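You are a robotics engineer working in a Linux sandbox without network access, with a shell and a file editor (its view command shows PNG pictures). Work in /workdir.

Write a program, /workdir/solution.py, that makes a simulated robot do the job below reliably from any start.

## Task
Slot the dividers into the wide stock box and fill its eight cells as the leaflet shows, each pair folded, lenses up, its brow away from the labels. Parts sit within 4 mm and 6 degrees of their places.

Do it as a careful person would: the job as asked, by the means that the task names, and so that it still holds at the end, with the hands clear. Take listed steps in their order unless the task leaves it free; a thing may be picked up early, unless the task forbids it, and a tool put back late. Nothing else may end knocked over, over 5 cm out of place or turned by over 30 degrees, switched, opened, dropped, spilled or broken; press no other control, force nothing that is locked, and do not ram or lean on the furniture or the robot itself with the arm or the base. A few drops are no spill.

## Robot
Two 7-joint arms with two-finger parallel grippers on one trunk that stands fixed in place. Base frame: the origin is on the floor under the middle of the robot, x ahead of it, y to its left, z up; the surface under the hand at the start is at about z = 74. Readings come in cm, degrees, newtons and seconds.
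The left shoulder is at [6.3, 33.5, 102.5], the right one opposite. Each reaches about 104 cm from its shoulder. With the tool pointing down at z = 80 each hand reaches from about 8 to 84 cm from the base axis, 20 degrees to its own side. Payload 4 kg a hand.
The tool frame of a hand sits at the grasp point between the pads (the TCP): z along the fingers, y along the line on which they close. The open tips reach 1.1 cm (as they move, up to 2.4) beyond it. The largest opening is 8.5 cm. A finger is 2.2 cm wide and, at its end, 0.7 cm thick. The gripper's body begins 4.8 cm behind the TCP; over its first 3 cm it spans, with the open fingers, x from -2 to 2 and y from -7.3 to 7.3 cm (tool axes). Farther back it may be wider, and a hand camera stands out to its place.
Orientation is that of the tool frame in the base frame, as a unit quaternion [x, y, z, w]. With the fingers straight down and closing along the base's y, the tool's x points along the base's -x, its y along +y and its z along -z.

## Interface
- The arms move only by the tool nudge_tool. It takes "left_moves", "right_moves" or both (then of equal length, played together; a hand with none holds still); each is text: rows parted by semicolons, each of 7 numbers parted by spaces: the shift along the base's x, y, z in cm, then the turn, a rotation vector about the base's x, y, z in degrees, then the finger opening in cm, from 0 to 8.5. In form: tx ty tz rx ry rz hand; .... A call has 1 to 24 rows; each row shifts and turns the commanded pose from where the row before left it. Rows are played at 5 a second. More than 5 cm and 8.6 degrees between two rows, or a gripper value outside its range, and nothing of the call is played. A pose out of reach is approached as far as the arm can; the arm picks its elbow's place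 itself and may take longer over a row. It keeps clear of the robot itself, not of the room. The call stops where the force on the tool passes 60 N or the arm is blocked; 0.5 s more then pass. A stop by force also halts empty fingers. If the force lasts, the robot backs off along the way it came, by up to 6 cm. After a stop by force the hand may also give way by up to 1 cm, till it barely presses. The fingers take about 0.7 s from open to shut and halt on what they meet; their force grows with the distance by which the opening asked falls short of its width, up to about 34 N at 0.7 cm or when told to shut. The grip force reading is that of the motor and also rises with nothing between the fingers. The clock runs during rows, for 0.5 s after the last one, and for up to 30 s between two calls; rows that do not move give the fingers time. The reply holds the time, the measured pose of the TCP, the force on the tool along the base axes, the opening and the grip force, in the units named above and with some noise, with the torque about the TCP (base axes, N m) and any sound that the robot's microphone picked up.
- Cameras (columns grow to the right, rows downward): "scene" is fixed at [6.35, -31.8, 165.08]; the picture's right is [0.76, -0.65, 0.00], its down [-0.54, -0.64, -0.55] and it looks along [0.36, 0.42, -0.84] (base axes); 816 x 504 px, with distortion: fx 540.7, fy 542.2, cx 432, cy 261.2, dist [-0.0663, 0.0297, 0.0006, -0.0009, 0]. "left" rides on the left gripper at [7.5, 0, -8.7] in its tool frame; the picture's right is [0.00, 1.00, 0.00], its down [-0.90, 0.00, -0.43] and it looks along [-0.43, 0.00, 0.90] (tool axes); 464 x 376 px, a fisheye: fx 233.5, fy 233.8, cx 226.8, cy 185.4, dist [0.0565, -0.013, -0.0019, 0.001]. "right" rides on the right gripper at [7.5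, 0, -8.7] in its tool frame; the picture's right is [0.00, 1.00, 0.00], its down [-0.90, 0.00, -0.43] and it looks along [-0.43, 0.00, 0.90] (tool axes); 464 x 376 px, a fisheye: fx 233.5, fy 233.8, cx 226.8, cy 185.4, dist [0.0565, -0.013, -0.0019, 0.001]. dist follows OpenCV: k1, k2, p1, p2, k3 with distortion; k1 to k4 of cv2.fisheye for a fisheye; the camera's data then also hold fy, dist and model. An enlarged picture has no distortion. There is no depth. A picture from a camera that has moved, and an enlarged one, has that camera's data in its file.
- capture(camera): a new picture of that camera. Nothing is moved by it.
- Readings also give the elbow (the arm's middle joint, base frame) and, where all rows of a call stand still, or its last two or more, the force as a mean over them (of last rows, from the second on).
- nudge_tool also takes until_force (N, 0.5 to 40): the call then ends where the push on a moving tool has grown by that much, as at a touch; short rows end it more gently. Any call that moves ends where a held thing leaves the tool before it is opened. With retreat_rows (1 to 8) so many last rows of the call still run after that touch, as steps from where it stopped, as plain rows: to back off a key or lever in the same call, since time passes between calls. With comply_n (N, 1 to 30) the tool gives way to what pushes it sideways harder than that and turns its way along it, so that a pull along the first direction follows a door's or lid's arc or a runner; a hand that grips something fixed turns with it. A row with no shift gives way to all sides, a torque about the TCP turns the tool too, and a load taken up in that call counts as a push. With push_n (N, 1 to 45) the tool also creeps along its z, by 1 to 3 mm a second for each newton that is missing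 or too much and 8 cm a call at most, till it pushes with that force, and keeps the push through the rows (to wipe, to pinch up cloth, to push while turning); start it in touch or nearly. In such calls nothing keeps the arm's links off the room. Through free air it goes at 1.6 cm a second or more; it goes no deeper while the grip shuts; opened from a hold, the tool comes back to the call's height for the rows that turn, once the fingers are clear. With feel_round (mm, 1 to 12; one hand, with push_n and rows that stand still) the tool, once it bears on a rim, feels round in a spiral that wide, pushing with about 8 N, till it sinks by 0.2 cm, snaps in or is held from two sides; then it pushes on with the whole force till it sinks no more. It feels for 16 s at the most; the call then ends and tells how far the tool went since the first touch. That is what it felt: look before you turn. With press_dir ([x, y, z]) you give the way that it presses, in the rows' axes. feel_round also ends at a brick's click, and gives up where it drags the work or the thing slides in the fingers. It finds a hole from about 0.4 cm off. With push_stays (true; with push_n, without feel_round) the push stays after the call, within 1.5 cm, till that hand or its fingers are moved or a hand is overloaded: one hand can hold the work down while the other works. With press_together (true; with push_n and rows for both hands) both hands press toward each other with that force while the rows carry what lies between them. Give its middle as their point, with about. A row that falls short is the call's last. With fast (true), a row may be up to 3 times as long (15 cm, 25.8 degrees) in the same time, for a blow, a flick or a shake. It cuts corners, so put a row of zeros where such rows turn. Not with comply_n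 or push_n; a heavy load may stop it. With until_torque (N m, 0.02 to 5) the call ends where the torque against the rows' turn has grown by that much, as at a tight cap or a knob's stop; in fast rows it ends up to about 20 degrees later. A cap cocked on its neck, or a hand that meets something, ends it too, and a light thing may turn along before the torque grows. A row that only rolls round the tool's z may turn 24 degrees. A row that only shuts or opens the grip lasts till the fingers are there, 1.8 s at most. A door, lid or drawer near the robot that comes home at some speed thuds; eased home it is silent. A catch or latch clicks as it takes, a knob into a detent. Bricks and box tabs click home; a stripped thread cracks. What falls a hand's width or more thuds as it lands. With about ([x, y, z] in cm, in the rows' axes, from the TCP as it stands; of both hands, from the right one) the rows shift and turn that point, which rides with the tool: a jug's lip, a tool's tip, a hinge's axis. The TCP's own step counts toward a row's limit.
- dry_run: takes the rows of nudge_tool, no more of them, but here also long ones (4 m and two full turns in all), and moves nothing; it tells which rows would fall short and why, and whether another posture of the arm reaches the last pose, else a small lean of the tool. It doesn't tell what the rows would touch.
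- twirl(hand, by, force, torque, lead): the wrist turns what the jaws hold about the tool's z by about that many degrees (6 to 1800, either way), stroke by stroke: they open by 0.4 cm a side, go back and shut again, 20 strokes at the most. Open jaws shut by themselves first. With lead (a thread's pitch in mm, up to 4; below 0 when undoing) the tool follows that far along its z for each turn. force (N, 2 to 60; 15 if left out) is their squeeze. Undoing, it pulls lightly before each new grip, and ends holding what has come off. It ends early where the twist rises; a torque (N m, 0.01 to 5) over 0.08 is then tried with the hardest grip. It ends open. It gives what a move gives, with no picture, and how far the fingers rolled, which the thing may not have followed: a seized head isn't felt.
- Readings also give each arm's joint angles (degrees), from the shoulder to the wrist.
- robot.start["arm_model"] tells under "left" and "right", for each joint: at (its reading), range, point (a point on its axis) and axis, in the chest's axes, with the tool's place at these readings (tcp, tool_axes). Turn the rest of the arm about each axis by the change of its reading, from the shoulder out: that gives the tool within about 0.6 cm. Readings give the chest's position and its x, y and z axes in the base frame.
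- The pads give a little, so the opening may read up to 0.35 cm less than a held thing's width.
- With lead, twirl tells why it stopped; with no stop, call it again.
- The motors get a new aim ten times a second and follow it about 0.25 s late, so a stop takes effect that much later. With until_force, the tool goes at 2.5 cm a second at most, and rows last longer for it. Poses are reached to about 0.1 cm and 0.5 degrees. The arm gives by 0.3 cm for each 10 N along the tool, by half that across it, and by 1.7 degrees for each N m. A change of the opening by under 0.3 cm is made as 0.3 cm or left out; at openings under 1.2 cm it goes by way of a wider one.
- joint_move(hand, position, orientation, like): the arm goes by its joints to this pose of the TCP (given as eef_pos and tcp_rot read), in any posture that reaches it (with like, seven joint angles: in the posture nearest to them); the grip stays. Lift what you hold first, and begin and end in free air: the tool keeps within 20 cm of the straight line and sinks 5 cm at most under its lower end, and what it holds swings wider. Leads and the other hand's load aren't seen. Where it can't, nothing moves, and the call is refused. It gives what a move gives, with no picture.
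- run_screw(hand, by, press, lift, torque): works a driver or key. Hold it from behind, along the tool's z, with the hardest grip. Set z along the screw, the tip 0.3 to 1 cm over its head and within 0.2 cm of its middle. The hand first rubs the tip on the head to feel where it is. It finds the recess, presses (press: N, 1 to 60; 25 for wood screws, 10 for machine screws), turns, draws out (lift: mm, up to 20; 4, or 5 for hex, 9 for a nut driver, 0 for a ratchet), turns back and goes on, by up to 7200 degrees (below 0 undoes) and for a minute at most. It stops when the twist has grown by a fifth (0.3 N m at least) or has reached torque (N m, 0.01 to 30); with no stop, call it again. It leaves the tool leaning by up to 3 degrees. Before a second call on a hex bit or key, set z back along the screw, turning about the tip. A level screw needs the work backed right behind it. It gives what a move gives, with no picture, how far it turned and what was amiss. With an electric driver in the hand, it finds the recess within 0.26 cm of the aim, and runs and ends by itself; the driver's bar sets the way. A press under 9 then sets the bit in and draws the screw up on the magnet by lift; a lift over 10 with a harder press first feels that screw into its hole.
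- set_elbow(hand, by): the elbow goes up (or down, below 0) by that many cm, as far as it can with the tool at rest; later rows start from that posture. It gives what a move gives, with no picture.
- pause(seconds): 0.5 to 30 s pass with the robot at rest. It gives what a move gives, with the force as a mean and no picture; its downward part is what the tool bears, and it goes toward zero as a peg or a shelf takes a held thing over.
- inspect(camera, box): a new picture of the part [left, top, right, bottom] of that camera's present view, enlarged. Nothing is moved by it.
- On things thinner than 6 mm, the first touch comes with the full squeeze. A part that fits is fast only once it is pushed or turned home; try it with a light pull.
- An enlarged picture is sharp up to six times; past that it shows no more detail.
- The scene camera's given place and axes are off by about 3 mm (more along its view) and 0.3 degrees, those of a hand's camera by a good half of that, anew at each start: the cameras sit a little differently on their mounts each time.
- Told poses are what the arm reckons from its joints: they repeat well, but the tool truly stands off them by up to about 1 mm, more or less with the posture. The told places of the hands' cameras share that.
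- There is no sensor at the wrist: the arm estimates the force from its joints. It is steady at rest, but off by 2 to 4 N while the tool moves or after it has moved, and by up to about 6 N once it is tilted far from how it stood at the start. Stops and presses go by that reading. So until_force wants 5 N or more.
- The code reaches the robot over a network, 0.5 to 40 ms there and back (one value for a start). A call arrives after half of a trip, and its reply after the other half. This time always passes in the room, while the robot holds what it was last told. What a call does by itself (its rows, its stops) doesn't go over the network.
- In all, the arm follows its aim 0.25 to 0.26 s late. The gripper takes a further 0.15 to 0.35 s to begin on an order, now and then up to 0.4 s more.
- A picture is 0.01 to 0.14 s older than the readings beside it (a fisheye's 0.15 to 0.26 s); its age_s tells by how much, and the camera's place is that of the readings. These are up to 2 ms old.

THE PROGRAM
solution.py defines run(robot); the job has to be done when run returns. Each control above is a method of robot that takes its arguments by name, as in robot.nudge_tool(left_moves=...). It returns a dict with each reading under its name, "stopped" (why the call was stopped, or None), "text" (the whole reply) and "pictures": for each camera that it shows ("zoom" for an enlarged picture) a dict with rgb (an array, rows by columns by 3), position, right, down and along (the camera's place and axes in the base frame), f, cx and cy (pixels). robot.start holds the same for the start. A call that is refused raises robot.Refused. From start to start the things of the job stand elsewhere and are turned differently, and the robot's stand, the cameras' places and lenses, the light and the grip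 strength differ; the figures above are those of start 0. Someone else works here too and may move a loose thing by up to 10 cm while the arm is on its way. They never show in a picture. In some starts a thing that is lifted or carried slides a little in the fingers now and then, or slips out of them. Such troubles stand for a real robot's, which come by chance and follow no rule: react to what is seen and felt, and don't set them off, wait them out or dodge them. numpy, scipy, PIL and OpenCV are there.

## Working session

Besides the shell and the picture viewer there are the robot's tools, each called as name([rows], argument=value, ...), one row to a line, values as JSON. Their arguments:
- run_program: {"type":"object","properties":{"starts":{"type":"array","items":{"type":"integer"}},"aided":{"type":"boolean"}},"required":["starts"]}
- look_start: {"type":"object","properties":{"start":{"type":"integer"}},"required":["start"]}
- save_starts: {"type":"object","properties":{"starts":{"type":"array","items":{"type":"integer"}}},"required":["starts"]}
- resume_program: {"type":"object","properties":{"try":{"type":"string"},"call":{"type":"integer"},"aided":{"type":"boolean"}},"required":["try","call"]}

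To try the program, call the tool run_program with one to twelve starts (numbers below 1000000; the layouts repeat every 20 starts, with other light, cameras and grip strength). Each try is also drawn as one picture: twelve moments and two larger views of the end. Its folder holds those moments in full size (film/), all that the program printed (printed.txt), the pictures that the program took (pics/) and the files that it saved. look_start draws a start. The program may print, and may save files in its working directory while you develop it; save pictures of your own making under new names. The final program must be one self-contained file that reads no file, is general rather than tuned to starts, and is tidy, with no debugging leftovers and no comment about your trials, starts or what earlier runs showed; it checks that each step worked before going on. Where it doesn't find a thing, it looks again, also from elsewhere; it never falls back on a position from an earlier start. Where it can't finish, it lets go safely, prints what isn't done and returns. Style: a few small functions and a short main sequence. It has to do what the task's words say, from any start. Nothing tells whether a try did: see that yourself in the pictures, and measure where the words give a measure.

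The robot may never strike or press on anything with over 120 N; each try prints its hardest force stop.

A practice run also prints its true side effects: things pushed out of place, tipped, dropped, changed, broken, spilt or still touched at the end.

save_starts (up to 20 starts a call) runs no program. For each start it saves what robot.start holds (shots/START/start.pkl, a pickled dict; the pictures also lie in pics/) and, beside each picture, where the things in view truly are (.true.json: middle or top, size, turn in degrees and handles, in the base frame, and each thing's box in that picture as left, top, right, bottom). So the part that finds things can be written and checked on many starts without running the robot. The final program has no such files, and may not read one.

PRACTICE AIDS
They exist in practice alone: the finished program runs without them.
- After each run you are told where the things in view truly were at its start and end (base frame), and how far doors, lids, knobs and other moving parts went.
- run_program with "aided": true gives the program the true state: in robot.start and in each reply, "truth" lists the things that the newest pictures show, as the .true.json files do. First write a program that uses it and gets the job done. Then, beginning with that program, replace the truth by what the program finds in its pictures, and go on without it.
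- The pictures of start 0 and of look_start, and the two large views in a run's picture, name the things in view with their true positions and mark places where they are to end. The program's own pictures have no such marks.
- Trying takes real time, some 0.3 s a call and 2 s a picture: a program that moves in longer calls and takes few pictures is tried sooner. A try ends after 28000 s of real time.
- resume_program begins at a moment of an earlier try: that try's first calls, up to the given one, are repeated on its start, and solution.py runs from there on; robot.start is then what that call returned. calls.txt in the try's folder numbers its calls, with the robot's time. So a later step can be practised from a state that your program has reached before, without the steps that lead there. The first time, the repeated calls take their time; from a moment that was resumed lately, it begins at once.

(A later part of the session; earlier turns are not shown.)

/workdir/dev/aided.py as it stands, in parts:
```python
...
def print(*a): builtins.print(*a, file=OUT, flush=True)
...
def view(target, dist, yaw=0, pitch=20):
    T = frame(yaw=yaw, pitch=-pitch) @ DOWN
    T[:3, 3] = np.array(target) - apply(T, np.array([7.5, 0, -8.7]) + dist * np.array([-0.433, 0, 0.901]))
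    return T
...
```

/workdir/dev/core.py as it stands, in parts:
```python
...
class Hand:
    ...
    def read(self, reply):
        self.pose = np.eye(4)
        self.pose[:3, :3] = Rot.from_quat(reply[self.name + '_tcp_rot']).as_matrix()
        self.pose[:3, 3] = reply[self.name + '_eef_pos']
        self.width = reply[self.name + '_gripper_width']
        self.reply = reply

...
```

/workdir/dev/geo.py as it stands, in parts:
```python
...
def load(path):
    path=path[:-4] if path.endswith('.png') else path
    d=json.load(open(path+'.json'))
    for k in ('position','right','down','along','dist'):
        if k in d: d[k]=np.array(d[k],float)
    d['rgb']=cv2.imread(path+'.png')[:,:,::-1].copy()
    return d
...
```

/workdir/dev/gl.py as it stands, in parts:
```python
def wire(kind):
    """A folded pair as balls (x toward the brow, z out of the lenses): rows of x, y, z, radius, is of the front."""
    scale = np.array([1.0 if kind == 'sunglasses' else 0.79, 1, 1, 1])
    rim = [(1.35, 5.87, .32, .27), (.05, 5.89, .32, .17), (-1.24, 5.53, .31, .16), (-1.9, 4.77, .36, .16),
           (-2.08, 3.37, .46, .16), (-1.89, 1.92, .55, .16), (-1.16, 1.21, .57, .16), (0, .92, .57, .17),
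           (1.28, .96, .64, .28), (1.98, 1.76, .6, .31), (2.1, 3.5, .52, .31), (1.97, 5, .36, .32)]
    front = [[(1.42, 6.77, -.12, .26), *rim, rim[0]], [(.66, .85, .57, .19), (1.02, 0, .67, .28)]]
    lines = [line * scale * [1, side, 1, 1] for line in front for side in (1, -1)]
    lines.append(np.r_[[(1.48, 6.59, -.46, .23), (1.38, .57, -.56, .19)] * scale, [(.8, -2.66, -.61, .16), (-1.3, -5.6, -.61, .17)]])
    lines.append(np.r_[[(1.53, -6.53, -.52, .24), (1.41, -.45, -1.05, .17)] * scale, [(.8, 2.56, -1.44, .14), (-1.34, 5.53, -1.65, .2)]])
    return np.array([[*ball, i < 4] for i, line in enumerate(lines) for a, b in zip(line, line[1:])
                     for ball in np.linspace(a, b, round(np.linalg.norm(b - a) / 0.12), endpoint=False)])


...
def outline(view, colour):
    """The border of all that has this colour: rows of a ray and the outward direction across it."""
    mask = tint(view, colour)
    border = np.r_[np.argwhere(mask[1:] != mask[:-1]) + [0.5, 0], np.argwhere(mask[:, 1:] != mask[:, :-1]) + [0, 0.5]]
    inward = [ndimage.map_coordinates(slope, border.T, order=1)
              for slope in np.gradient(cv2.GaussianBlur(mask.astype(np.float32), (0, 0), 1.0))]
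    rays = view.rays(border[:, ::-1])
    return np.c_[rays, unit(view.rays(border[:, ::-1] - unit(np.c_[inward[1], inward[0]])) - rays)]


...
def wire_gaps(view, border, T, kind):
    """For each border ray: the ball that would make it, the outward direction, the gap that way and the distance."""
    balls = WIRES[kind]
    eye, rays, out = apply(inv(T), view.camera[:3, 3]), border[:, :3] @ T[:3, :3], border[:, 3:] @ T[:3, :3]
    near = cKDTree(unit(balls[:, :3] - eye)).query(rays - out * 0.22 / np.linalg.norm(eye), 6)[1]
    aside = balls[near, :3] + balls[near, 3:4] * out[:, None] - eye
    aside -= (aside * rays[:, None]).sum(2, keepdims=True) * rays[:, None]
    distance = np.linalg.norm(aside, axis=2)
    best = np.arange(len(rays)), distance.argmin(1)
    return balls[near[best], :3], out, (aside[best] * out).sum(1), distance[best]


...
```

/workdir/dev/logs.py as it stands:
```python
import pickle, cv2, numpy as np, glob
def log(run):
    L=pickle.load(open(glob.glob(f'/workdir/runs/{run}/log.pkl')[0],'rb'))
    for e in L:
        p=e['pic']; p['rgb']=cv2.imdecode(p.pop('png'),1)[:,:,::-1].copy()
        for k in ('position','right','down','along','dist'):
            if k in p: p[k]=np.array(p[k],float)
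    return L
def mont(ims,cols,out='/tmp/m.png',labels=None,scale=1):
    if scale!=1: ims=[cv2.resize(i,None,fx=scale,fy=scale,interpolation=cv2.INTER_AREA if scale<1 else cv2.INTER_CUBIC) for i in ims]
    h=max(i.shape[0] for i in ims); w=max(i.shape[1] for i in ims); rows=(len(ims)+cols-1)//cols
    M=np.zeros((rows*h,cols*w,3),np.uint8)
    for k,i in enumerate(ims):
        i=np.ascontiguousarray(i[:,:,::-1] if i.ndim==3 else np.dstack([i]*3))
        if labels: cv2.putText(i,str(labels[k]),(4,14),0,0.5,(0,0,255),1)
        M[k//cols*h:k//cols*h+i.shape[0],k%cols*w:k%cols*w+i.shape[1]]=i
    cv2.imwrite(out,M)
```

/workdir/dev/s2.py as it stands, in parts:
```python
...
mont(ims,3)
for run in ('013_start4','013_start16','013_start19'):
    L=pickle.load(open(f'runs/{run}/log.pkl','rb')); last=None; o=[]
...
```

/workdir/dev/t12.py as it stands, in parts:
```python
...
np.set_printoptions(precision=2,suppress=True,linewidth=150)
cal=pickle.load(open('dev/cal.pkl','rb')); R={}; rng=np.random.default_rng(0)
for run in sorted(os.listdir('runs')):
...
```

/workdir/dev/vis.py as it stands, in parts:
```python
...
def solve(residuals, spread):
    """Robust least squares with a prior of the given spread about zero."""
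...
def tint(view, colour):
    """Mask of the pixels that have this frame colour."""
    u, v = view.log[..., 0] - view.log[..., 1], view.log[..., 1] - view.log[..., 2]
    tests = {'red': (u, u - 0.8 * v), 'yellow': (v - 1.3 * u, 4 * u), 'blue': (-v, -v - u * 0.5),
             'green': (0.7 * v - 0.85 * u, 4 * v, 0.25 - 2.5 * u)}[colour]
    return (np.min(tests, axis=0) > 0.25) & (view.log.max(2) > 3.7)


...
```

```bash
mkdir -p /workdir/src; cd /workdir/src; cat > a_geometry.py <<'E'
"""Slots the dividers into the wide stock box and fills its eight cells as the leaflet shows.

Lengths are in cm and angles in degrees; a pose is a 4 x 4 matrix in the base frame.
"""
from itertools import product

import cv2
import numpy as np
from scipy import ndimage
from scipy.optimize import least_squares
from scipy.spatial import cKDTree
from scipy.spatial.transform import Rotation

inv, norm = np.linalg.inv, np.linalg.norm


class Failed(Exception):
    """A step did not work out."""


# ---------------------------------------------------------------- geometry

def frame(x=0.0, y=0.0, z=0.0, yaw=0.0, pitch=0.0, roll=0.0):
    T = np.eye(4)
    T[:3, :3] = Rotation.from_euler('ZYX', [yaw, pitch, roll], degrees=True).as_matrix()
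    T[:3, 3] = x, y, z
    return T


def offset(v):
    """The pose given by a shift and a rotation vector."""
    T = frame(*v[:3])
    T[:3, :3] = Rotation.from_rotvec(v[3:], degrees=True).as_matrix()
    return T


def difference(A, B):
    """Shift and rotation vector of B in the axes of A."""
    T = inv(A) @ B
    return np.r_[T[:3, 3], Rotation.from_matrix(T[:3, :3]).as_rotvec(degrees=True)]


def apply(T, points):
    return np.asarray(points, float) @ T[:3, :3].T + T[:3, 3]


def up(T, height):
    return frame(z=height) @ T


def yaw_of(T):
    """The heading of a pose, taken from its y axis so that it holds for any pitch."""
    return np.degrees(np.arctan2(-T[0, 1], T[1, 1]))


def unit(v):
    return v / (norm(v, axis=-1, keepdims=True) + 1e-12)


# ---------------------------------------------------------------- the kit
# The box's frame lies in the middle of its rim: x away from the labels, which face the robot, y to the left.
# A divider's frame lies in the middle of its top edge, x along it.
# A pair's frame has x toward the brow and z out of the lenses.

TABLE, RIM_OVER_TABLE, RIM_OVER_BOARD, BOX_DEPTH = 74.0, 4.4, 3.5, 3.1
DIVIDER_HEIGHT, DIVIDER_LENGTH = 4.2, {'brown': 23.9, 'white': 32.9}
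SEATS = {**{('brown', place): frame(0, y, 1.1) for place, y in (('left', 14.9), ('middle', 0), ('right', -14.9))},
         **{('white', place): frame(x, 0, 1.1, 90) for place, x in (('near', -5.9), ('middle', 0), ('far', 5.9))}}
RESTING = frame(roll=4.5)
CELLS = {(colour, kind): frame(x, y, -1.8) @ RESTING for kind, y in (('sunglasses', 7.45), ('reading glasses', -7.45))
         for colour, x in (('blue', 8.85), ('green', 2.95), ('yellow', -2.95), ('red', -8.85))}
DOWN = frame(roll=180)


def stripe(start, end, width, normal=(0, 0, 1)):
    """Pieces of a thin face (or of an edge, at width 0): rows of middle, half span, direction across and width."""
    start, span = np.array(start, float), np.subtract(end, start)
    n = max(1, round(norm(span)))
    return np.array([[*start + span * (i + 0.5) / n, *span * 0.4 / n, *unit(np.cross(span, normal)), width]
                     for i in range(n)])


def wire(scale):
    """A folded pair as a chain of balls: rows of x, y, z, radius and whether it belongs to the front."""
    scale = np.array([scale, 1, 1, 1])
    rim = [(1.35, 5.87, .32, .27), (.05, 5.89, .32, .17), (-1.24, 5.53, .31, .16), (-1.9, 4.77, .36, .16),
           (-2.08, 3.37, .46, .16), (-1.89, 1.92, .55, .16), (-1.16, 1.21, .57, .16), (0, .92, .57, .17),
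           (1.28, .96, .64, .28), (1.98, 1.76, .6, .31), (2.1, 3.5, .52, .31), (1.97, 5, .36, .32)]
    front = [[(1.42, 6.77, -.12, .26), *rim, rim[0]], [(.66, .85, .57, .19), (1.02, 0, .67, .28)]]
    temples = [[(1.48, 6.59, -.46, .23), (1.38, .57, -.56, .19), (.8, -2.66, -.61, .16), (-1.3, -5.6, -.61, .17)],
               [(1.53, -6.53, -.52, .24), (1.41, -.45, -1.05, .17), (.8, 2.56, -1.44, .14), (-1.34, 5.53, -1.65, .2)]]
    lines = [line * scale * [1, side, 1, 1] for line in front for side in (1, -1)]
    lines += [np.r_[line[:2] * scale, line[2:]] for line in temples]
    return np.array([[*ball, i < 4] for i, line in enumerate(lines) for a, b in zip(line, line[1:])
                     for ball in np.linspace(a, b, round(norm(b - a) / 0.12), endpoint=False)])


WIRES = {'sunglasses': wire(1.0), 'reading glasses': wire(0.79)}
LENSES = np.array([[x, y * side, 0.4] for x, y, side in product((-0.7, 0, 0.7), (2.4, 3.4, 4.4), (1, -1))])
RIM = np.vstack([stripe([x, -16, 0], [x, 16, 0], 0.7) for x in (-12, 12)] +
                [stripe([-11, y, 0], [11, y, 0], 0.3) for y in (-16.72, 16.72)])
PADS = np.vstack([stripe(np.multiply(a, [1, s, 1]), np.multiply(b, [1, s, 1]), 0, n) for s in (1, -1) for a, b, n in (
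    ([0.96, 4.45, 1.1], [0.96, 4.6, 1.1], (0, 0, 1)), ([0.96, 4.6, 1.1], [0.96, 4.75, 1.1], (0, 0, 1)),
    ([-0.8, 4.23, 1.1], [0.7, 4.23, 1.1], (0, 0, 1)), ([-1.08, 4.25, -1.0], [-1.08, 4.23, 0.7], (1, 0, 0)))])


E
cat > b_vision.py <<'E'
# ---------------------------------------------------------------- pictures

class View:
    """A fisheye picture with the pose of its camera."""

    def __init__(self, picture, camera):
        self.camera, self.eye = camera, camera[:3, 3]
        self.focus = np.array([picture['f'], picture['fy']])
        self.centre = np.array([picture['cx'], picture['cy']]) - 0.5
        self.bend = [*picture['dist'][::-1], 1]
        self.log = np.log(cv2.GaussianBlur(np.asarray(picture['rgb'], np.float32), (0, 0), 0.6) + 8)
        gripper = (self.log.max(2) < 4.4) & (self.log[..., 0] - self.log[..., 2] < 0.15)
        self.clear = 1 - cv2.dilate(gripper.astype(np.float32), np.ones((3, 3)))

    def project(self, points):
        p = apply(inv(self.camera), points)
        r = norm(p[..., :2], axis=-1, keepdims=True) + 1e-9
        angle = np.arctan2(r, p[..., 2:])
        return p[..., :2] / r * angle * np.polyval(self.bend, angle ** 2) * self.focus + self.centre

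    def rays(self, pixels):
        p = (pixels - self.centre) / self.focus
        table = np.linspace(0, 1.5, 300)
        angle = np.interp(norm(p, axis=1, keepdims=True), table * np.polyval(self.bend, table ** 2), table)
        return np.c_[unit(p) * np.sin(angle), np.cos(angle)] @ self.camera[:3, :3].T

    def ground(self, rays, z):
        return self.eye + rays[:, :3] * (z - self.eye[2]) / np.minimum(rays[:, 2:3], -0.05)

    def sample(self, image, points):
        pixels = self.project(points).astype(np.float32).reshape(len(points), -1, 2)
        return cv2.remap(image, pixels, None, cv2.INTER_LINEAR).reshape(points.shape[:-1] + image.shape[2:])

    def shows(self, points):
        return self.sample(self.clear, points) > 0.9

    def tint(self, colour):
        """Mask of the pixels that have this frame colour."""
        u, v = self.log[..., 0] - self.log[..., 1], self.log[..., 1] - self.log[..., 2]
        tests = {'red': (u, u - 0.8 * v), 'yellow': (v - 1.3 * u, 4 * u), 'blue': (-v, -v - 0.5 * u),
                 'green': (0.7 * v - 0.85 * u, 4 * v, 0.25 - 2.5 * u)}[colour]
        return ((np.min(tests, axis=0) > 0.25) & (self.log.max(2) > 3.7)).astype(np.float32)


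# ---------------------------------------------------------------- seeing the box and the dividers

STEP = 0.025


def stripe_response(view, T, model, reach):
    """How much each piece looks like the middle of a lit top face, for sideways shifts up to reach."""
    n, pad = int(reach / STEP), 24
    shifts = np.arange(-n - pad, n + pad + 1) * STEP
    points = apply(T, model[:, None, None, :3] + model[:, None, None, 6:9] * shifts[:, None, None] +
                   model[:, None, None, 3:6] * np.linspace(-1, 1, 5)[:, None])
    colour = view.sample(view.log, points).mean(2)
    edge = norm(np.roll(colour, -2, 1) - np.roll(colour, 2, 1), axis=2) * view.shows(points).all(2)
    light, half = colour.mean(2), np.round(model[:, 9:] / 2 / STEP).astype(int)

    def at(image, shift):
        return np.take_along_axis(image, np.arange(pad, pad + 2 * n + 1) + shift, 1)
    lit = at(light, 0 * half) > np.minimum(at(light, -half - 5), at(light, half + 5))
    return np.sqrt(at(edge, -half) * at(edge, half)) * lit, shifts[pad:-pad]


def match_stripes(view, T, model, reach):
    """Model points, the pixels at which they show, and weighted picture directions across their stripes."""
    response, shifts = stripe_response(view, T, model, reach)
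    best, peak = response.argmax(1), response.max(1)
    good = (peak > 0.04) & (best > 0) & (best < len(shifts) - 1)
    if not good.any():
        return np.zeros((1, 3)), np.zeros((1, 2)), np.zeros((1, 2))
    near = (np.maximum(response - 0.7 * peak[:, None], 0) * (abs(shifts - shifts[best, None]) < 0.13))[good]
    model = model[good]
    seen = model[:, :3] + model[:, 6:9] * (near @ shifts / near.sum(1))[:, None]
    pixels, along, across = (view.project(apply(T, seen + 0.1 * d)) for d in (0, model[:, 3:6], model[:, 6:9]))
    normal = unit(along - pixels)[:, ::-1] * [1, -1]
    per_cm = 10 * abs(((across - pixels) * normal).sum(1))
    return model[:, :3], pixels, normal * (np.minimum(peak[good] / 0.12, 1) / np.maximum(per_cm, 10))[:, None]


def fit_stripes(view, T, model, spread, reaches):
    """The pose near T at which a model of thin faces best explains the picture."""
    v, spread = np.zeros(6), np.array(spread)
    for reach in reaches:
        points, pixels, normal = match_stripes(view, T @ offset(v * spread), model, reach)

        def misfit(v):
            r = ((view.project(apply(T @ offset(v * spread), points)) - pixels) * normal).sum(1) / (0.13 * reach)
            return np.r_[np.sign(r) * np.sqrt(2 * np.log1p(r * r / 2)), v]
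        v = least_squares(misfit, np.zeros(6), max_nfev=30, xtol=1e-4, ftol=1e-4).x
    return T @ offset(v * spread)


def camera_from_pads(view, tool):
    """The camera's true pose, from where it sees the wide-open finger pads against a light ground."""
    ground = np.median(view.sample(view.log, apply(tool, [[0, y, 1.1] for y in range(-3, 4)]))[:, 0])
    view.log, view.clear[:] = np.maximum(view.log[..., [0, 0, 0]], ground - 0.4), 1
    seen = fit_stripes(view, tool, PADS, [0.22] * 3 + [0.1] * 3, (0.8, 0.3, 0.15))
    return tool @ inv(seen) @ view.camera


def fit_box(view, T, reaches=(0.6, 0.3, 0.2), rise=0.01):
    """The share of the visible rim that is confirmed, and the box's pose."""
    T = fit_stripes(view, T, RIM, [1, 1, rise, 0.01, 0.01, 3], reaches)
    confirmed = stripe_response(view, T, RIM, 0.12)[0].max(1) > 0.05
    return confirmed.sum() / max(view.shows(apply(T, RIM[:, :3])).sum(), 0.4 * len(RIM)), T


def plan_view(view, T, half, step):
    """The picture laid flat on the xy plane of T, rows along x; the last channel tells where it shows that plane."""
    x, y = np.meshgrid(*[np.arange(-half, half + step / 2, step)] * 2, indexing='ij')
    return view.sample(np.dstack([view.log, view.clear]), apply(T, np.stack([x, y, 0 * x], -1)))


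def turned(plan, angle):
    """A plan view in axes that are turned by this angle about its middle."""
    middle = (len(plan) - 1) / 2
    return cv2.warpAffine(plan, cv2.getRotationMatrix2D((middle, middle), -angle, 1), plan.shape[:2])


def ridges(plan, gap, slack):
    """From 0 to 1: how much a plan view is lighter than on both sides, this many pixels away along y."""
    light, shown = plan[..., 0] + plan[..., 1] + plan[..., 2], plan[..., 3] > 0.9
    sides = np.maximum(np.roll(light, gap, 1), np.roll(light, -gap, 1))
    shown = shown & np.roll(shown, gap, 1) & np.roll(shown, -gap, 1)
    return cv2.dilate(np.clip((light - sides) / 0.36, 0, 1) * shown, np.ones((1, slack)))


def search_box(view, around):
    """Like fit_box, from afar: looks for four light wall tops round a warm-coloured floor."""
    half, step = 45, 0.2
    whole, found = plan_view(view, around, half, step), []
    for yaw in np.arange(-39, 40, 1.5):
        plan = turned(whole, yaw)
        sides = cv2.blur(ridges(plan, 3, 5), (1, 110))
        ends = cv2.blur(ridges(plan.transpose(1, 0, 2), 4, 5).T, (160, 1))
        warm = np.clip(plan[..., 0] - plan[..., 2], 0, 0.5) * plan[..., 3]
        beside = cv2.blur(warm, (40, 110))
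        score = (np.roll(sides, 84, 1) + np.roll(sides, -84, 1) + np.roll(ends, 60, 0) + np.roll(ends, -60, 0) +
                 6 * (cv2.blur(warm, (160, 110)) - np.maximum(np.roll(beside, 120, 1), np.roll(beside, -120, 1))))
        x, y = np.array(np.unravel_index(score.argmax(), score.shape)) * step - half
        found.append((score.max(), around @ frame(yaw=yaw) @ frame(x, y)))
    T = best_of(found)[1]
    return best_of(fit_box(view, T @ frame(y=y), (0.9, 0.5, 0.25), 0.3) for y in (0, -1.4, 1.4))


def search_dividers(views, around, length):
    """Rough poses of standing dividers, the clearest first: light lines of this length on which two views agree."""
    half, step = 60, 0.1
    plans, found, n = [plan_view(view, around, half, step) for view in views], [], round(length / step)
    for yaw in np.arange(-9, 10, 1.5):
        once = twice = np.float32(0)
        for lines in (ridges(turned(plan, yaw), 4, 3) for plan in plans):
            once, twice = np.maximum(once, lines), np.maximum(twice, np.minimum(once, lines))
        beyond = cv2.blur(twice, (1, 30))
        score = cv2.blur(twice, (1, n)) - 0.25 * (np.roll(beyond, n // 2 + 18, 0) + np.roll(beyond, -n // 2 - 18, 0))
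        for peak in np.argwhere((score > 0.5) & (score == cv2.dilate(score, np.ones((n, 15))))):
            found.append((score[tuple(peak)], around @ frame(yaw=yaw) @ frame(*peak * step - half)))
    kept = []
    for _, T in sorted(found, key=lambda f: -f[0]):
        if all(norm(difference(K, T)[:2] / [length / 2, 2.4]) > 1 for K in kept):
            kept.append(T)
    return kept


def sight_plane(view, T, length, low, high):
    """The plane through the camera and a divider's top, which is sought between y = low and y = high."""
    model = stripe([length / 2, 0, 0], [-length / 2, 0, 0], 0.3)
    response, shifts = stripe_response(view, T, model, max(-low, high))
    a, b = (ends.ravel() for ends in np.meshgrid(*[np.flatnonzero((shifts >= low) & (shifts <= high))] * 2))
    columns = np.round(a[:, None] + (b - a)[:, None] * (model[:, 0] / length + 0.5)).astype(int)
    lines = np.tanh(response / 0.15)[np.arange(len(model)), columns]
    best = lines.sum(1).argmax()
    if np.sum(lines[best] > 0.3) < 0.65 * max(view.shows(apply(T, model[:, :3])).sum(), 0.5 * length):
        raise Failed('no divider to be seen there')
    ends = apply(T, [[-length / 2, shifts[a[best]], 0], [length / 2, shifts[b[best]], 0]])
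    normal = unit(np.cross(*(ends - view.eye)))
    return np.r_[normal, -normal @ view.eye]


def divider_in_planes(T, length, planes):
    """The pose of a divider near T whose top lies in both planes."""
    local = np.array(planes) @ T
    ends = apply(T, [[x, *np.linalg.solve(local[:, 1:3], -local[:, 3] - local[:, 0] * x)]
                     for x in (-length / 2, length / 2)])
    x, y, z = unit(ends[1] - ends[0])
    return frame(*ends.mean(0), np.degrees(np.arctan2(y, x)), -np.degrees(np.arcsin(z)))


def divider_shift(view, T, length):
    """How far a divider lies along the x of T, from where its top ends on either side."""
    x, n = np.arange(-5, 5 + STEP / 2, STEP), 40
    drops, edges = [], []
    for end in (1, -1):
        points = np.stack(np.broadcast_arrays(end * length / 2 + x[:, None], [-0.45, 0, 0.45], 0), -1)
        left, top, right = view.sample(view.log, apply(T, points)).transpose(1, 0, 2)
        contrast = np.minimum(np.minimum(norm(top - left, axis=1), norm(top - right, axis=1)) / 0.15, 1)
        drops.append(end * np.convolve(contrast, np.repeat([-1, 1], n) / n, 'same'))
        edges.append(norm(np.roll(top, -3, 0) - np.roll(top, 3, 0), axis=1))
    rough = n + np.sum(drops, 0)[n:-n].argmax()
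    clarity = np.array(drops)[:, rough].clip(0)
    if clarity.sum() < 1:
        raise Failed('the ends of the divider do not show')
    edges = np.array(edges) * (abs(x - x[rough]) < 0.35)
    peaks = np.maximum(edges - 0.6 * edges.max(1, keepdims=True), 0) + 1e-9
    return np.average(peaks @ x / peaks.sum(1), weights=clarity ** 3)


# ---------------------------------------------------------------- seeing the glasses

def best_of(scored):
    return max(scored, key=lambda item: item[0], default=(0, None))


def outline(view, colour):
    """The border of all that has this colour: rows of a ray and the outward direction across it."""
    mask = view.tint(colour)
    border = np.r_[np.argwhere(np.diff(mask, axis=0)) + [0.5, 0], np.argwhere(np.diff(mask, axis=1)) + [0, 0.5]]
    slopes = [ndimage.map_coordinates(s, border.T, order=1) for s in np.gradient(cv2.GaussianBlur(mask, (0, 0), 1))]
    rays = view.rays(border[:, ::-1])
    return np.c_[rays, unit(view.rays((border - unit(np.transpose(slopes)))[:, ::-1]) - rays)]


def wire_gaps(view, border, T, kind):
    """For each border ray: the ball that would make it, the outward direction, the gap that way and the distance."""
    balls = WIRES[kind]
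    eye, rays, out = apply(inv(T), view.eye), border[:, :3] @ T[:3, :3], border[:, 3:] @ T[:3, :3]
    near = cKDTree(unit(balls[:, :3] - eye)).query(rays - out * 0.22 / norm(eye), 6)[1]
    aside = balls[near, :3] + balls[near, 3:4] * out[:, None] - eye
    aside -= (aside * rays[:, None]).sum(2, keepdims=True) * rays[:, None]
    best = np.arange(len(rays)), norm(aside, axis=2).argmin(1)
    return balls[near[best], :3], out, (aside[best] * out).sum(1), norm(aside[best], axis=1)


def fit_pair(view, border, name, T, spread, reach):
    """A score from 0 to 1 and the pose near T at which the pair's outline follows the border."""
    colour, kind = name
    border = border[wire_gaps(view, border, T, kind)[3] < 1.5 * reach]
    if len(border) < 60:
        return 0, T
    border = border[::len(border) // 500 + 1]
    v, prior = np.zeros(6), np.diag(np.array(spread, float) ** -2)
    for near in np.maximum(reach * 0.8 ** np.arange(14), 0.2):
        points, out, gap, distance = wire_gaps(view, border, T @ offset(v), kind)
        slope = np.c_[out, np.radians(np.cross(points, out))]
        weight = 200 / len(border) / near ** 2 / (1 + (distance / near) ** 4)
        v -= 1.3 * np.linalg.solve(prior + slope.T @ (slope * weight[:, None]), prior @ v + slope.T @ (gap * weight))
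    T = T @ offset(v)
    explained = np.mean(np.exp(-(wire_gaps(view, border, T, kind)[3] / 0.25) ** 2))
    front = apply(T, WIRES[kind][WIRES[kind][:, 4] > 0, :3])
    covered = view.sample(view.tint(colour), front)
    covered = covered.sum() / max(np.maximum(view.shows(front), covered).sum(), 0.6 * len(front))
    dark = np.mean(view.sample(view.log, apply(T, LENSES)).max(1) < 3.9)
    return explained * covered * (1 if (dark > 0.3) == (kind == 'sunglasses') else 0.7), T


def pair_guesses(view, border, z):
    """Poses to start from, for each patch of the border that is about as long as a pair."""
    points = view.ground(border, z)[:, :2]
    points = points[norm(points - view.eye[:2], axis=1) < 32]
    cells = tuple(np.round((points - view.eye[:2]) / 0.4).astype(int).T + 82)
    grid = np.zeros((165, 165), bool)
    grid[cells] = True
    labels = ndimage.label(ndimage.binary_dilation(grid))[0][cells]
    for patch in (points[labels == label] for label in np.flatnonzero(np.bincount(labels) > 60)):
        axes = np.linalg.eigh(np.cov(patch.T))[1]
        low, high = np.percentile(patch @ axes, [1, 99], axis=0)
        if 8 < high[1] - low[1] < 18:
            yaw = np.degrees(np.arctan2(axes[1, 0], axes[0, 0]))
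            for flip, pitch in product((0, 180), (0, 66, 180, -70)):
                yield frame(*axes @ (low + high) / 2, z, yaw + flip, pitch) @ RESTING


E
cd ..; cat > dev/t13.py <<'E'
import sys,time,os; sys.path.insert(0,'dev')
from logs import *; from geo import kit_truth
for f in ('a_geometry','b_vision'): exec(open(f'src/{f}.py').read())
np.set_printoptions(precision=2,suppress=True,linewidth=150)
cal=pickle.load(open('dev/cal.pkl','rb')); R={}
def told(p): T=np.eye(4); T[:3]=np.array([p[k] for k in ('right','down','along','position')]).T; return T
t0=time.time(); n=0
for run in ('013_start17','013_start10','013_start18','012_start1','013_start19'):
    L=log(run)
    for i,e in enumerate(L):
        if not(e['tag'] in('calib','final','missed','moved') or e['tag'].startswith('lost')): continue
        v=View(e['pic'],told(e['pic'])@cal[run,e['hand']])
        for name in CELLS:
            t=[t for t in e['truth'] if t['name']==' '.join(name)]
            b=outline(v,name[0]); n+=1
            s,T=best_of(fit_pair(v,b,name,G,[1.5,1.5,1,5,20,10],1.5) for G in pair_guesses(v,b,76.2))
            if T is None: continue
            if not t: d=np.full(6,9.); dist=0; tilt=0
            else: t=t[0]; d=difference(frame(*t['centre'],t['yaw']+90)@RESTING,T); dist=norm(np.subtract(t['centre'],v.eye)); tilt=t['tilt']
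            ok=norm(d[:3])<1 and (norm(d[3:])<12 or tilt>12)
            R.setdefault(ok,[]).append(s)
            if tilt>6 or (not ok and s>0.45): print(run,i,e['tag'],name,'%.2f'%s,d,round(dist),tilt)
for k in R: print(k,len(R[k]),np.percentile(R[k],[0,5,25,50,75,95,100]))
print((time.time()-t0)/n)
E
python dev/t13.py | tail -60
```

```text
013_start10 17 calib ('yellow', 'reading glasses') 0.59 [-0.16  0.9   0.55  1.93  0.01  0.19] 35 5
013_start10 83 lost green reading glasses ('blue', 'sunglasses') 0.80 [  0.08  -0.3   -0.07  -3.44 -12.85  -0.04] 35 5
013_start10 83 lost green reading glasses ('green', 'sunglasses') 0.82 [ 0.05  0.58  0.85  0.48 -5.69 -0.16] 36 5
013_start10 83 lost green reading glasses ('yellow', 'sunglasses') 0.70 [ 0.5   1.11  1.56  1.48 -8.71 -0.58] 37 5
013_start10 83 lost green reading glasses ('red', 'sunglasses') 0.76 [ 0.19  0.61  0.96  0.16 -8.75 -1.12] 39 5
013_start10 83 lost green reading glasses ('blue', 'reading glasses') 0.60 [  -0.59   17.77    3.52 -173.5     0.16  -10.21] 46 5
013_start10 83 lost green reading glasses ('green', 'reading glasses') 0.87 [ 0.15  0.24  1.12 -9.15 70.   -5.94] 30 66
013_start10 83 lost green reading glasses ('yellow', 'reading glasses') 0.52 [-9.82 37.47  1.18  6.65  1.06 -4.9 ] 62 5
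013_start10 83 lost green reading glasses ('red', 'reading glasses') 0.55 [   7.45   37.85    1.34    3.47  -15.29 -130.37] 36 5
013_start10 96 final ('blue', 'sunglasses') 0.72 [ 0.07  0.14 -0.11 -0.19 13.97  0.6 ] 34 5
013_start10 96 final ('green', 'sunglasses') 0.76 [  0.18   0.26   0.71 179.71   1.14   2.  ] 33 5
013_start10 96 final ('blue', 'reading glasses') 0.50 [ 1.27 -0.04  0.1  -1.6  66.47 -2.19] 34 5
013_start10 96 final ('green', 'reading glasses') 0.64 [ 0.51 -0.03 -1.73 11.57 71.99 12.25] 42 66
013_start10 96 final ('yellow', 'reading glasses') 0.50 [   0.16    0.29    1.57 -175.55   -1.11   17.29] 33 5
013_start18 10 calib ('yellow', 'sunglasses') 0.71 [-0.17  0.67 -1.16 -0.37 -4.85  0.18] 46 5
013_start18 10 calib ('blue', 'reading glasses') 0.58 [ 19.77  49.14   0.27  -9.43  -4.93 -11.69] 45 5
013_start18 10 calib ('green', 'reading glasses') 0.60 [ -1.8  -49.54   8.6    6.56  -6.03  -6.95] 45 5
013_start18 10 calib ('yellow', 'reading glasses') 0.52 [-14.24  51.83  -1.04  -8.45   4.98  -4.47] 46 5
013_start18 11 calib ('green', 'sunglasses') 0.77 [  0.36  -0.08   0.1   -1.72 -12.89   0.63] 41 5
013_start18 11 calib ('green', 'reading glasses') 0.59 [ -1.65 -50.06   8.25   7.04  -5.11  -7.89] 45 5
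013_start18 13 calib ('blue', 'sunglasses') 0.47 [  0.19  -4.74   2.78 -17.82  54.97 -10.88] 35 5
013_start18 13 calib ('red', 'reading glasses') 0.27 [ 24.06 -42.37   6.8   26.91 -67.96  27.14] 39 7
013_start18 14 calib ('blue', 'sunglasses') 0.74 [ 0.4   0.4  -0.95 -0.87 -6.96 -0.08] 46 5
013_start18 14 calib ('blue', 'reading glasses') 0.54 [ 20.04  49.23  -0.29  -9.16  -5.04 -11.83] 45 5
013_start18 14 calib ('yellow', 'reading glasses') 0.54 [-14.11  51.52  -0.95  -8.18   8.11  -4.63] 45 5
013_start18 15 calib ('yellow', 'reading glasses') 0.55 [-14.12  51.8   -1.14  -8.52   7.17  -3.98] 46 5
013_start18 16 calib ('red', 'reading glasses') 0.52 [ 26.53 -46.65   6.77  11.01  -4.78  40.81] 55 7
013_start18 17 calib ('blue', 'sunglasses') 0.53 [  0.51  -0.69  -0.4   -9.82  15.74 -10.03] 35 5
013_start18 17 calib ('red', 'reading glasses') 0.27 [  24.49  -42.27    6.47 -157.96  -51.02   -4.64] 39 7
012_start1 10 calib ('yellow', 'sunglasses') 0.73 [-0.34  0.31 -1.33 -0.54 -3.35  0.58] 45 5
012_start1 10 calib ('yellow', 'reading glasses') 0.51 [-14.41  51.46  -1.17  -8.12   7.57  -4.12] 46 5
012_start1 11 calib ('green', 'reading glasses') 0.61 [ -1.76 -50.05   8.25   8.34  -1.63  -7.55] 45 5
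012_start1 13 calib ('yellow', 'sunglasses') 0.45 [ 0.64 -1.8   1.03 -1.14 -7.4   0.34] 39 5
012_start1 14 calib ('yellow', 'sunglasses') 0.75 [-0.1   0.59 -1.02 -0.12 -0.74 -0.19] 45 5
012_start1 14 calib ('yellow', 'reading glasses') 0.54 [-14.02  51.5   -0.48  -8.77   2.85  -3.7 ] 46 5
012_start1 15 calib ('yellow', 'reading glasses') 0.57 [-14.05  51.69  -0.48  -9.19   3.11  -3.49] 46 5
012_start1 16 calib ('red', 'sunglasses') 0.73 [-0.73  0.76  1.25  0.3   3.22 -0.15] 40 5
012_start1 16 calib ('red', 'reading glasses') 0.55 [  -0.81   56.5    -0.49  -11.24  -26.19 -167.33] 56 6
012_start1 17 calib ('yellow', 'sunglasses') 0.62 [ 0.9  -1.41  1.1  -2.07 -8.38  1.69] 39 5
012_start1 48 missed ('green', 'reading glasses') 0.60 [   1.33  -60.76    8.65 -167.36   10.88    0.98] 57 5
012_start1 84 final ('blue', 'sunglasses') 0.78 [ 0.11 -0.04 -0.32  2.77 13.91  1.18] 34 5
012_start1 84 final ('blue', 'reading glasses') 0.51 [ 0.12 14.76 -1.04  0.29  0.79 -0.16] 34 5
012_start1 84 final ('yellow', 'reading glasses') 0.49 [  -0.01    0.01    1.13 -179.36   -0.13   -1.11] 32 5
013_start19 10 calib ('yellow', 'sunglasses') 0.74 [ 0.1   0.51 -0.94 -1.45 -5.43  0.57] 45 5
013_start19 10 calib ('blue', 'reading glasses') 0.55 [ 19.86  48.8    0.55 -10.02  -4.89 -11.87] 45 5
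013_start19 10 calib ('yellow', 'reading glasses') 0.55 [-14.01  51.68  -0.96  -7.99   5.06  -4.54] 46 5
013_start19 11 calib ('green', 'reading glasses') 0.59 [ -1.81 -49.66   8.62   9.5   -1.53  -7.68] 45 5
013_start19 12 calib ('red', 'sunglasses') 0.49 [-4.43 52.69 -2.48 -3.15 18.24  7.36] 50 5
013_start19 12 calib ('red', 'reading glasses') 0.83 [-0.87 -0.59  1.89 -2.13  4.24 -1.87] 40 5
013_start19 14 calib ('blue', 'reading glasses') 0.54 [ 19.71  48.66   0.57  -9.62  -5.06 -11.95] 45 5
013_start19 14 calib ('yellow', 'reading glasses') 0.54 [-14.06  51.3   -0.49  -8.56   3.41  -3.98] 46 5
013_start19 15 calib ('yellow', 'reading glasses') 0.56 [-13.82  51.62  -0.65  -8.9    3.7   -3.52] 46 5
013_start19 16 calib ('red', 'reading glasses') 0.51 [ -6.05 -51.32   6.36   5.92  -6.9   -3.89] 50 5
013_start19 17 calib ('blue', 'sunglasses') 0.48 [  0.24  -4.64   2.6  -15.52  56.03  -9.39] 34 5
013_start19 50 moved ('green', 'sunglasses') 0.52 [ -5.47  53.23  -4.1    0.1  -14.98   8.59] 61 5
013_start19 50 moved ('red', 'sunglasses') 0.51 [-3.8  53.35 -4.02 -3.14 31.53  8.7 ] 59 5
013_start19 99 final ('blue', 'sunglasses') 0.76 [  0.98   0.35  -1.22  10.18 -26.6    1.26] 34 5
False 176 [0.12 0.2  0.26 0.42 0.55 0.77 0.87]
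True 90 [0.48 0.59 0.71 0.76 0.84 0.9  0.92]
0.19245387835705535
```

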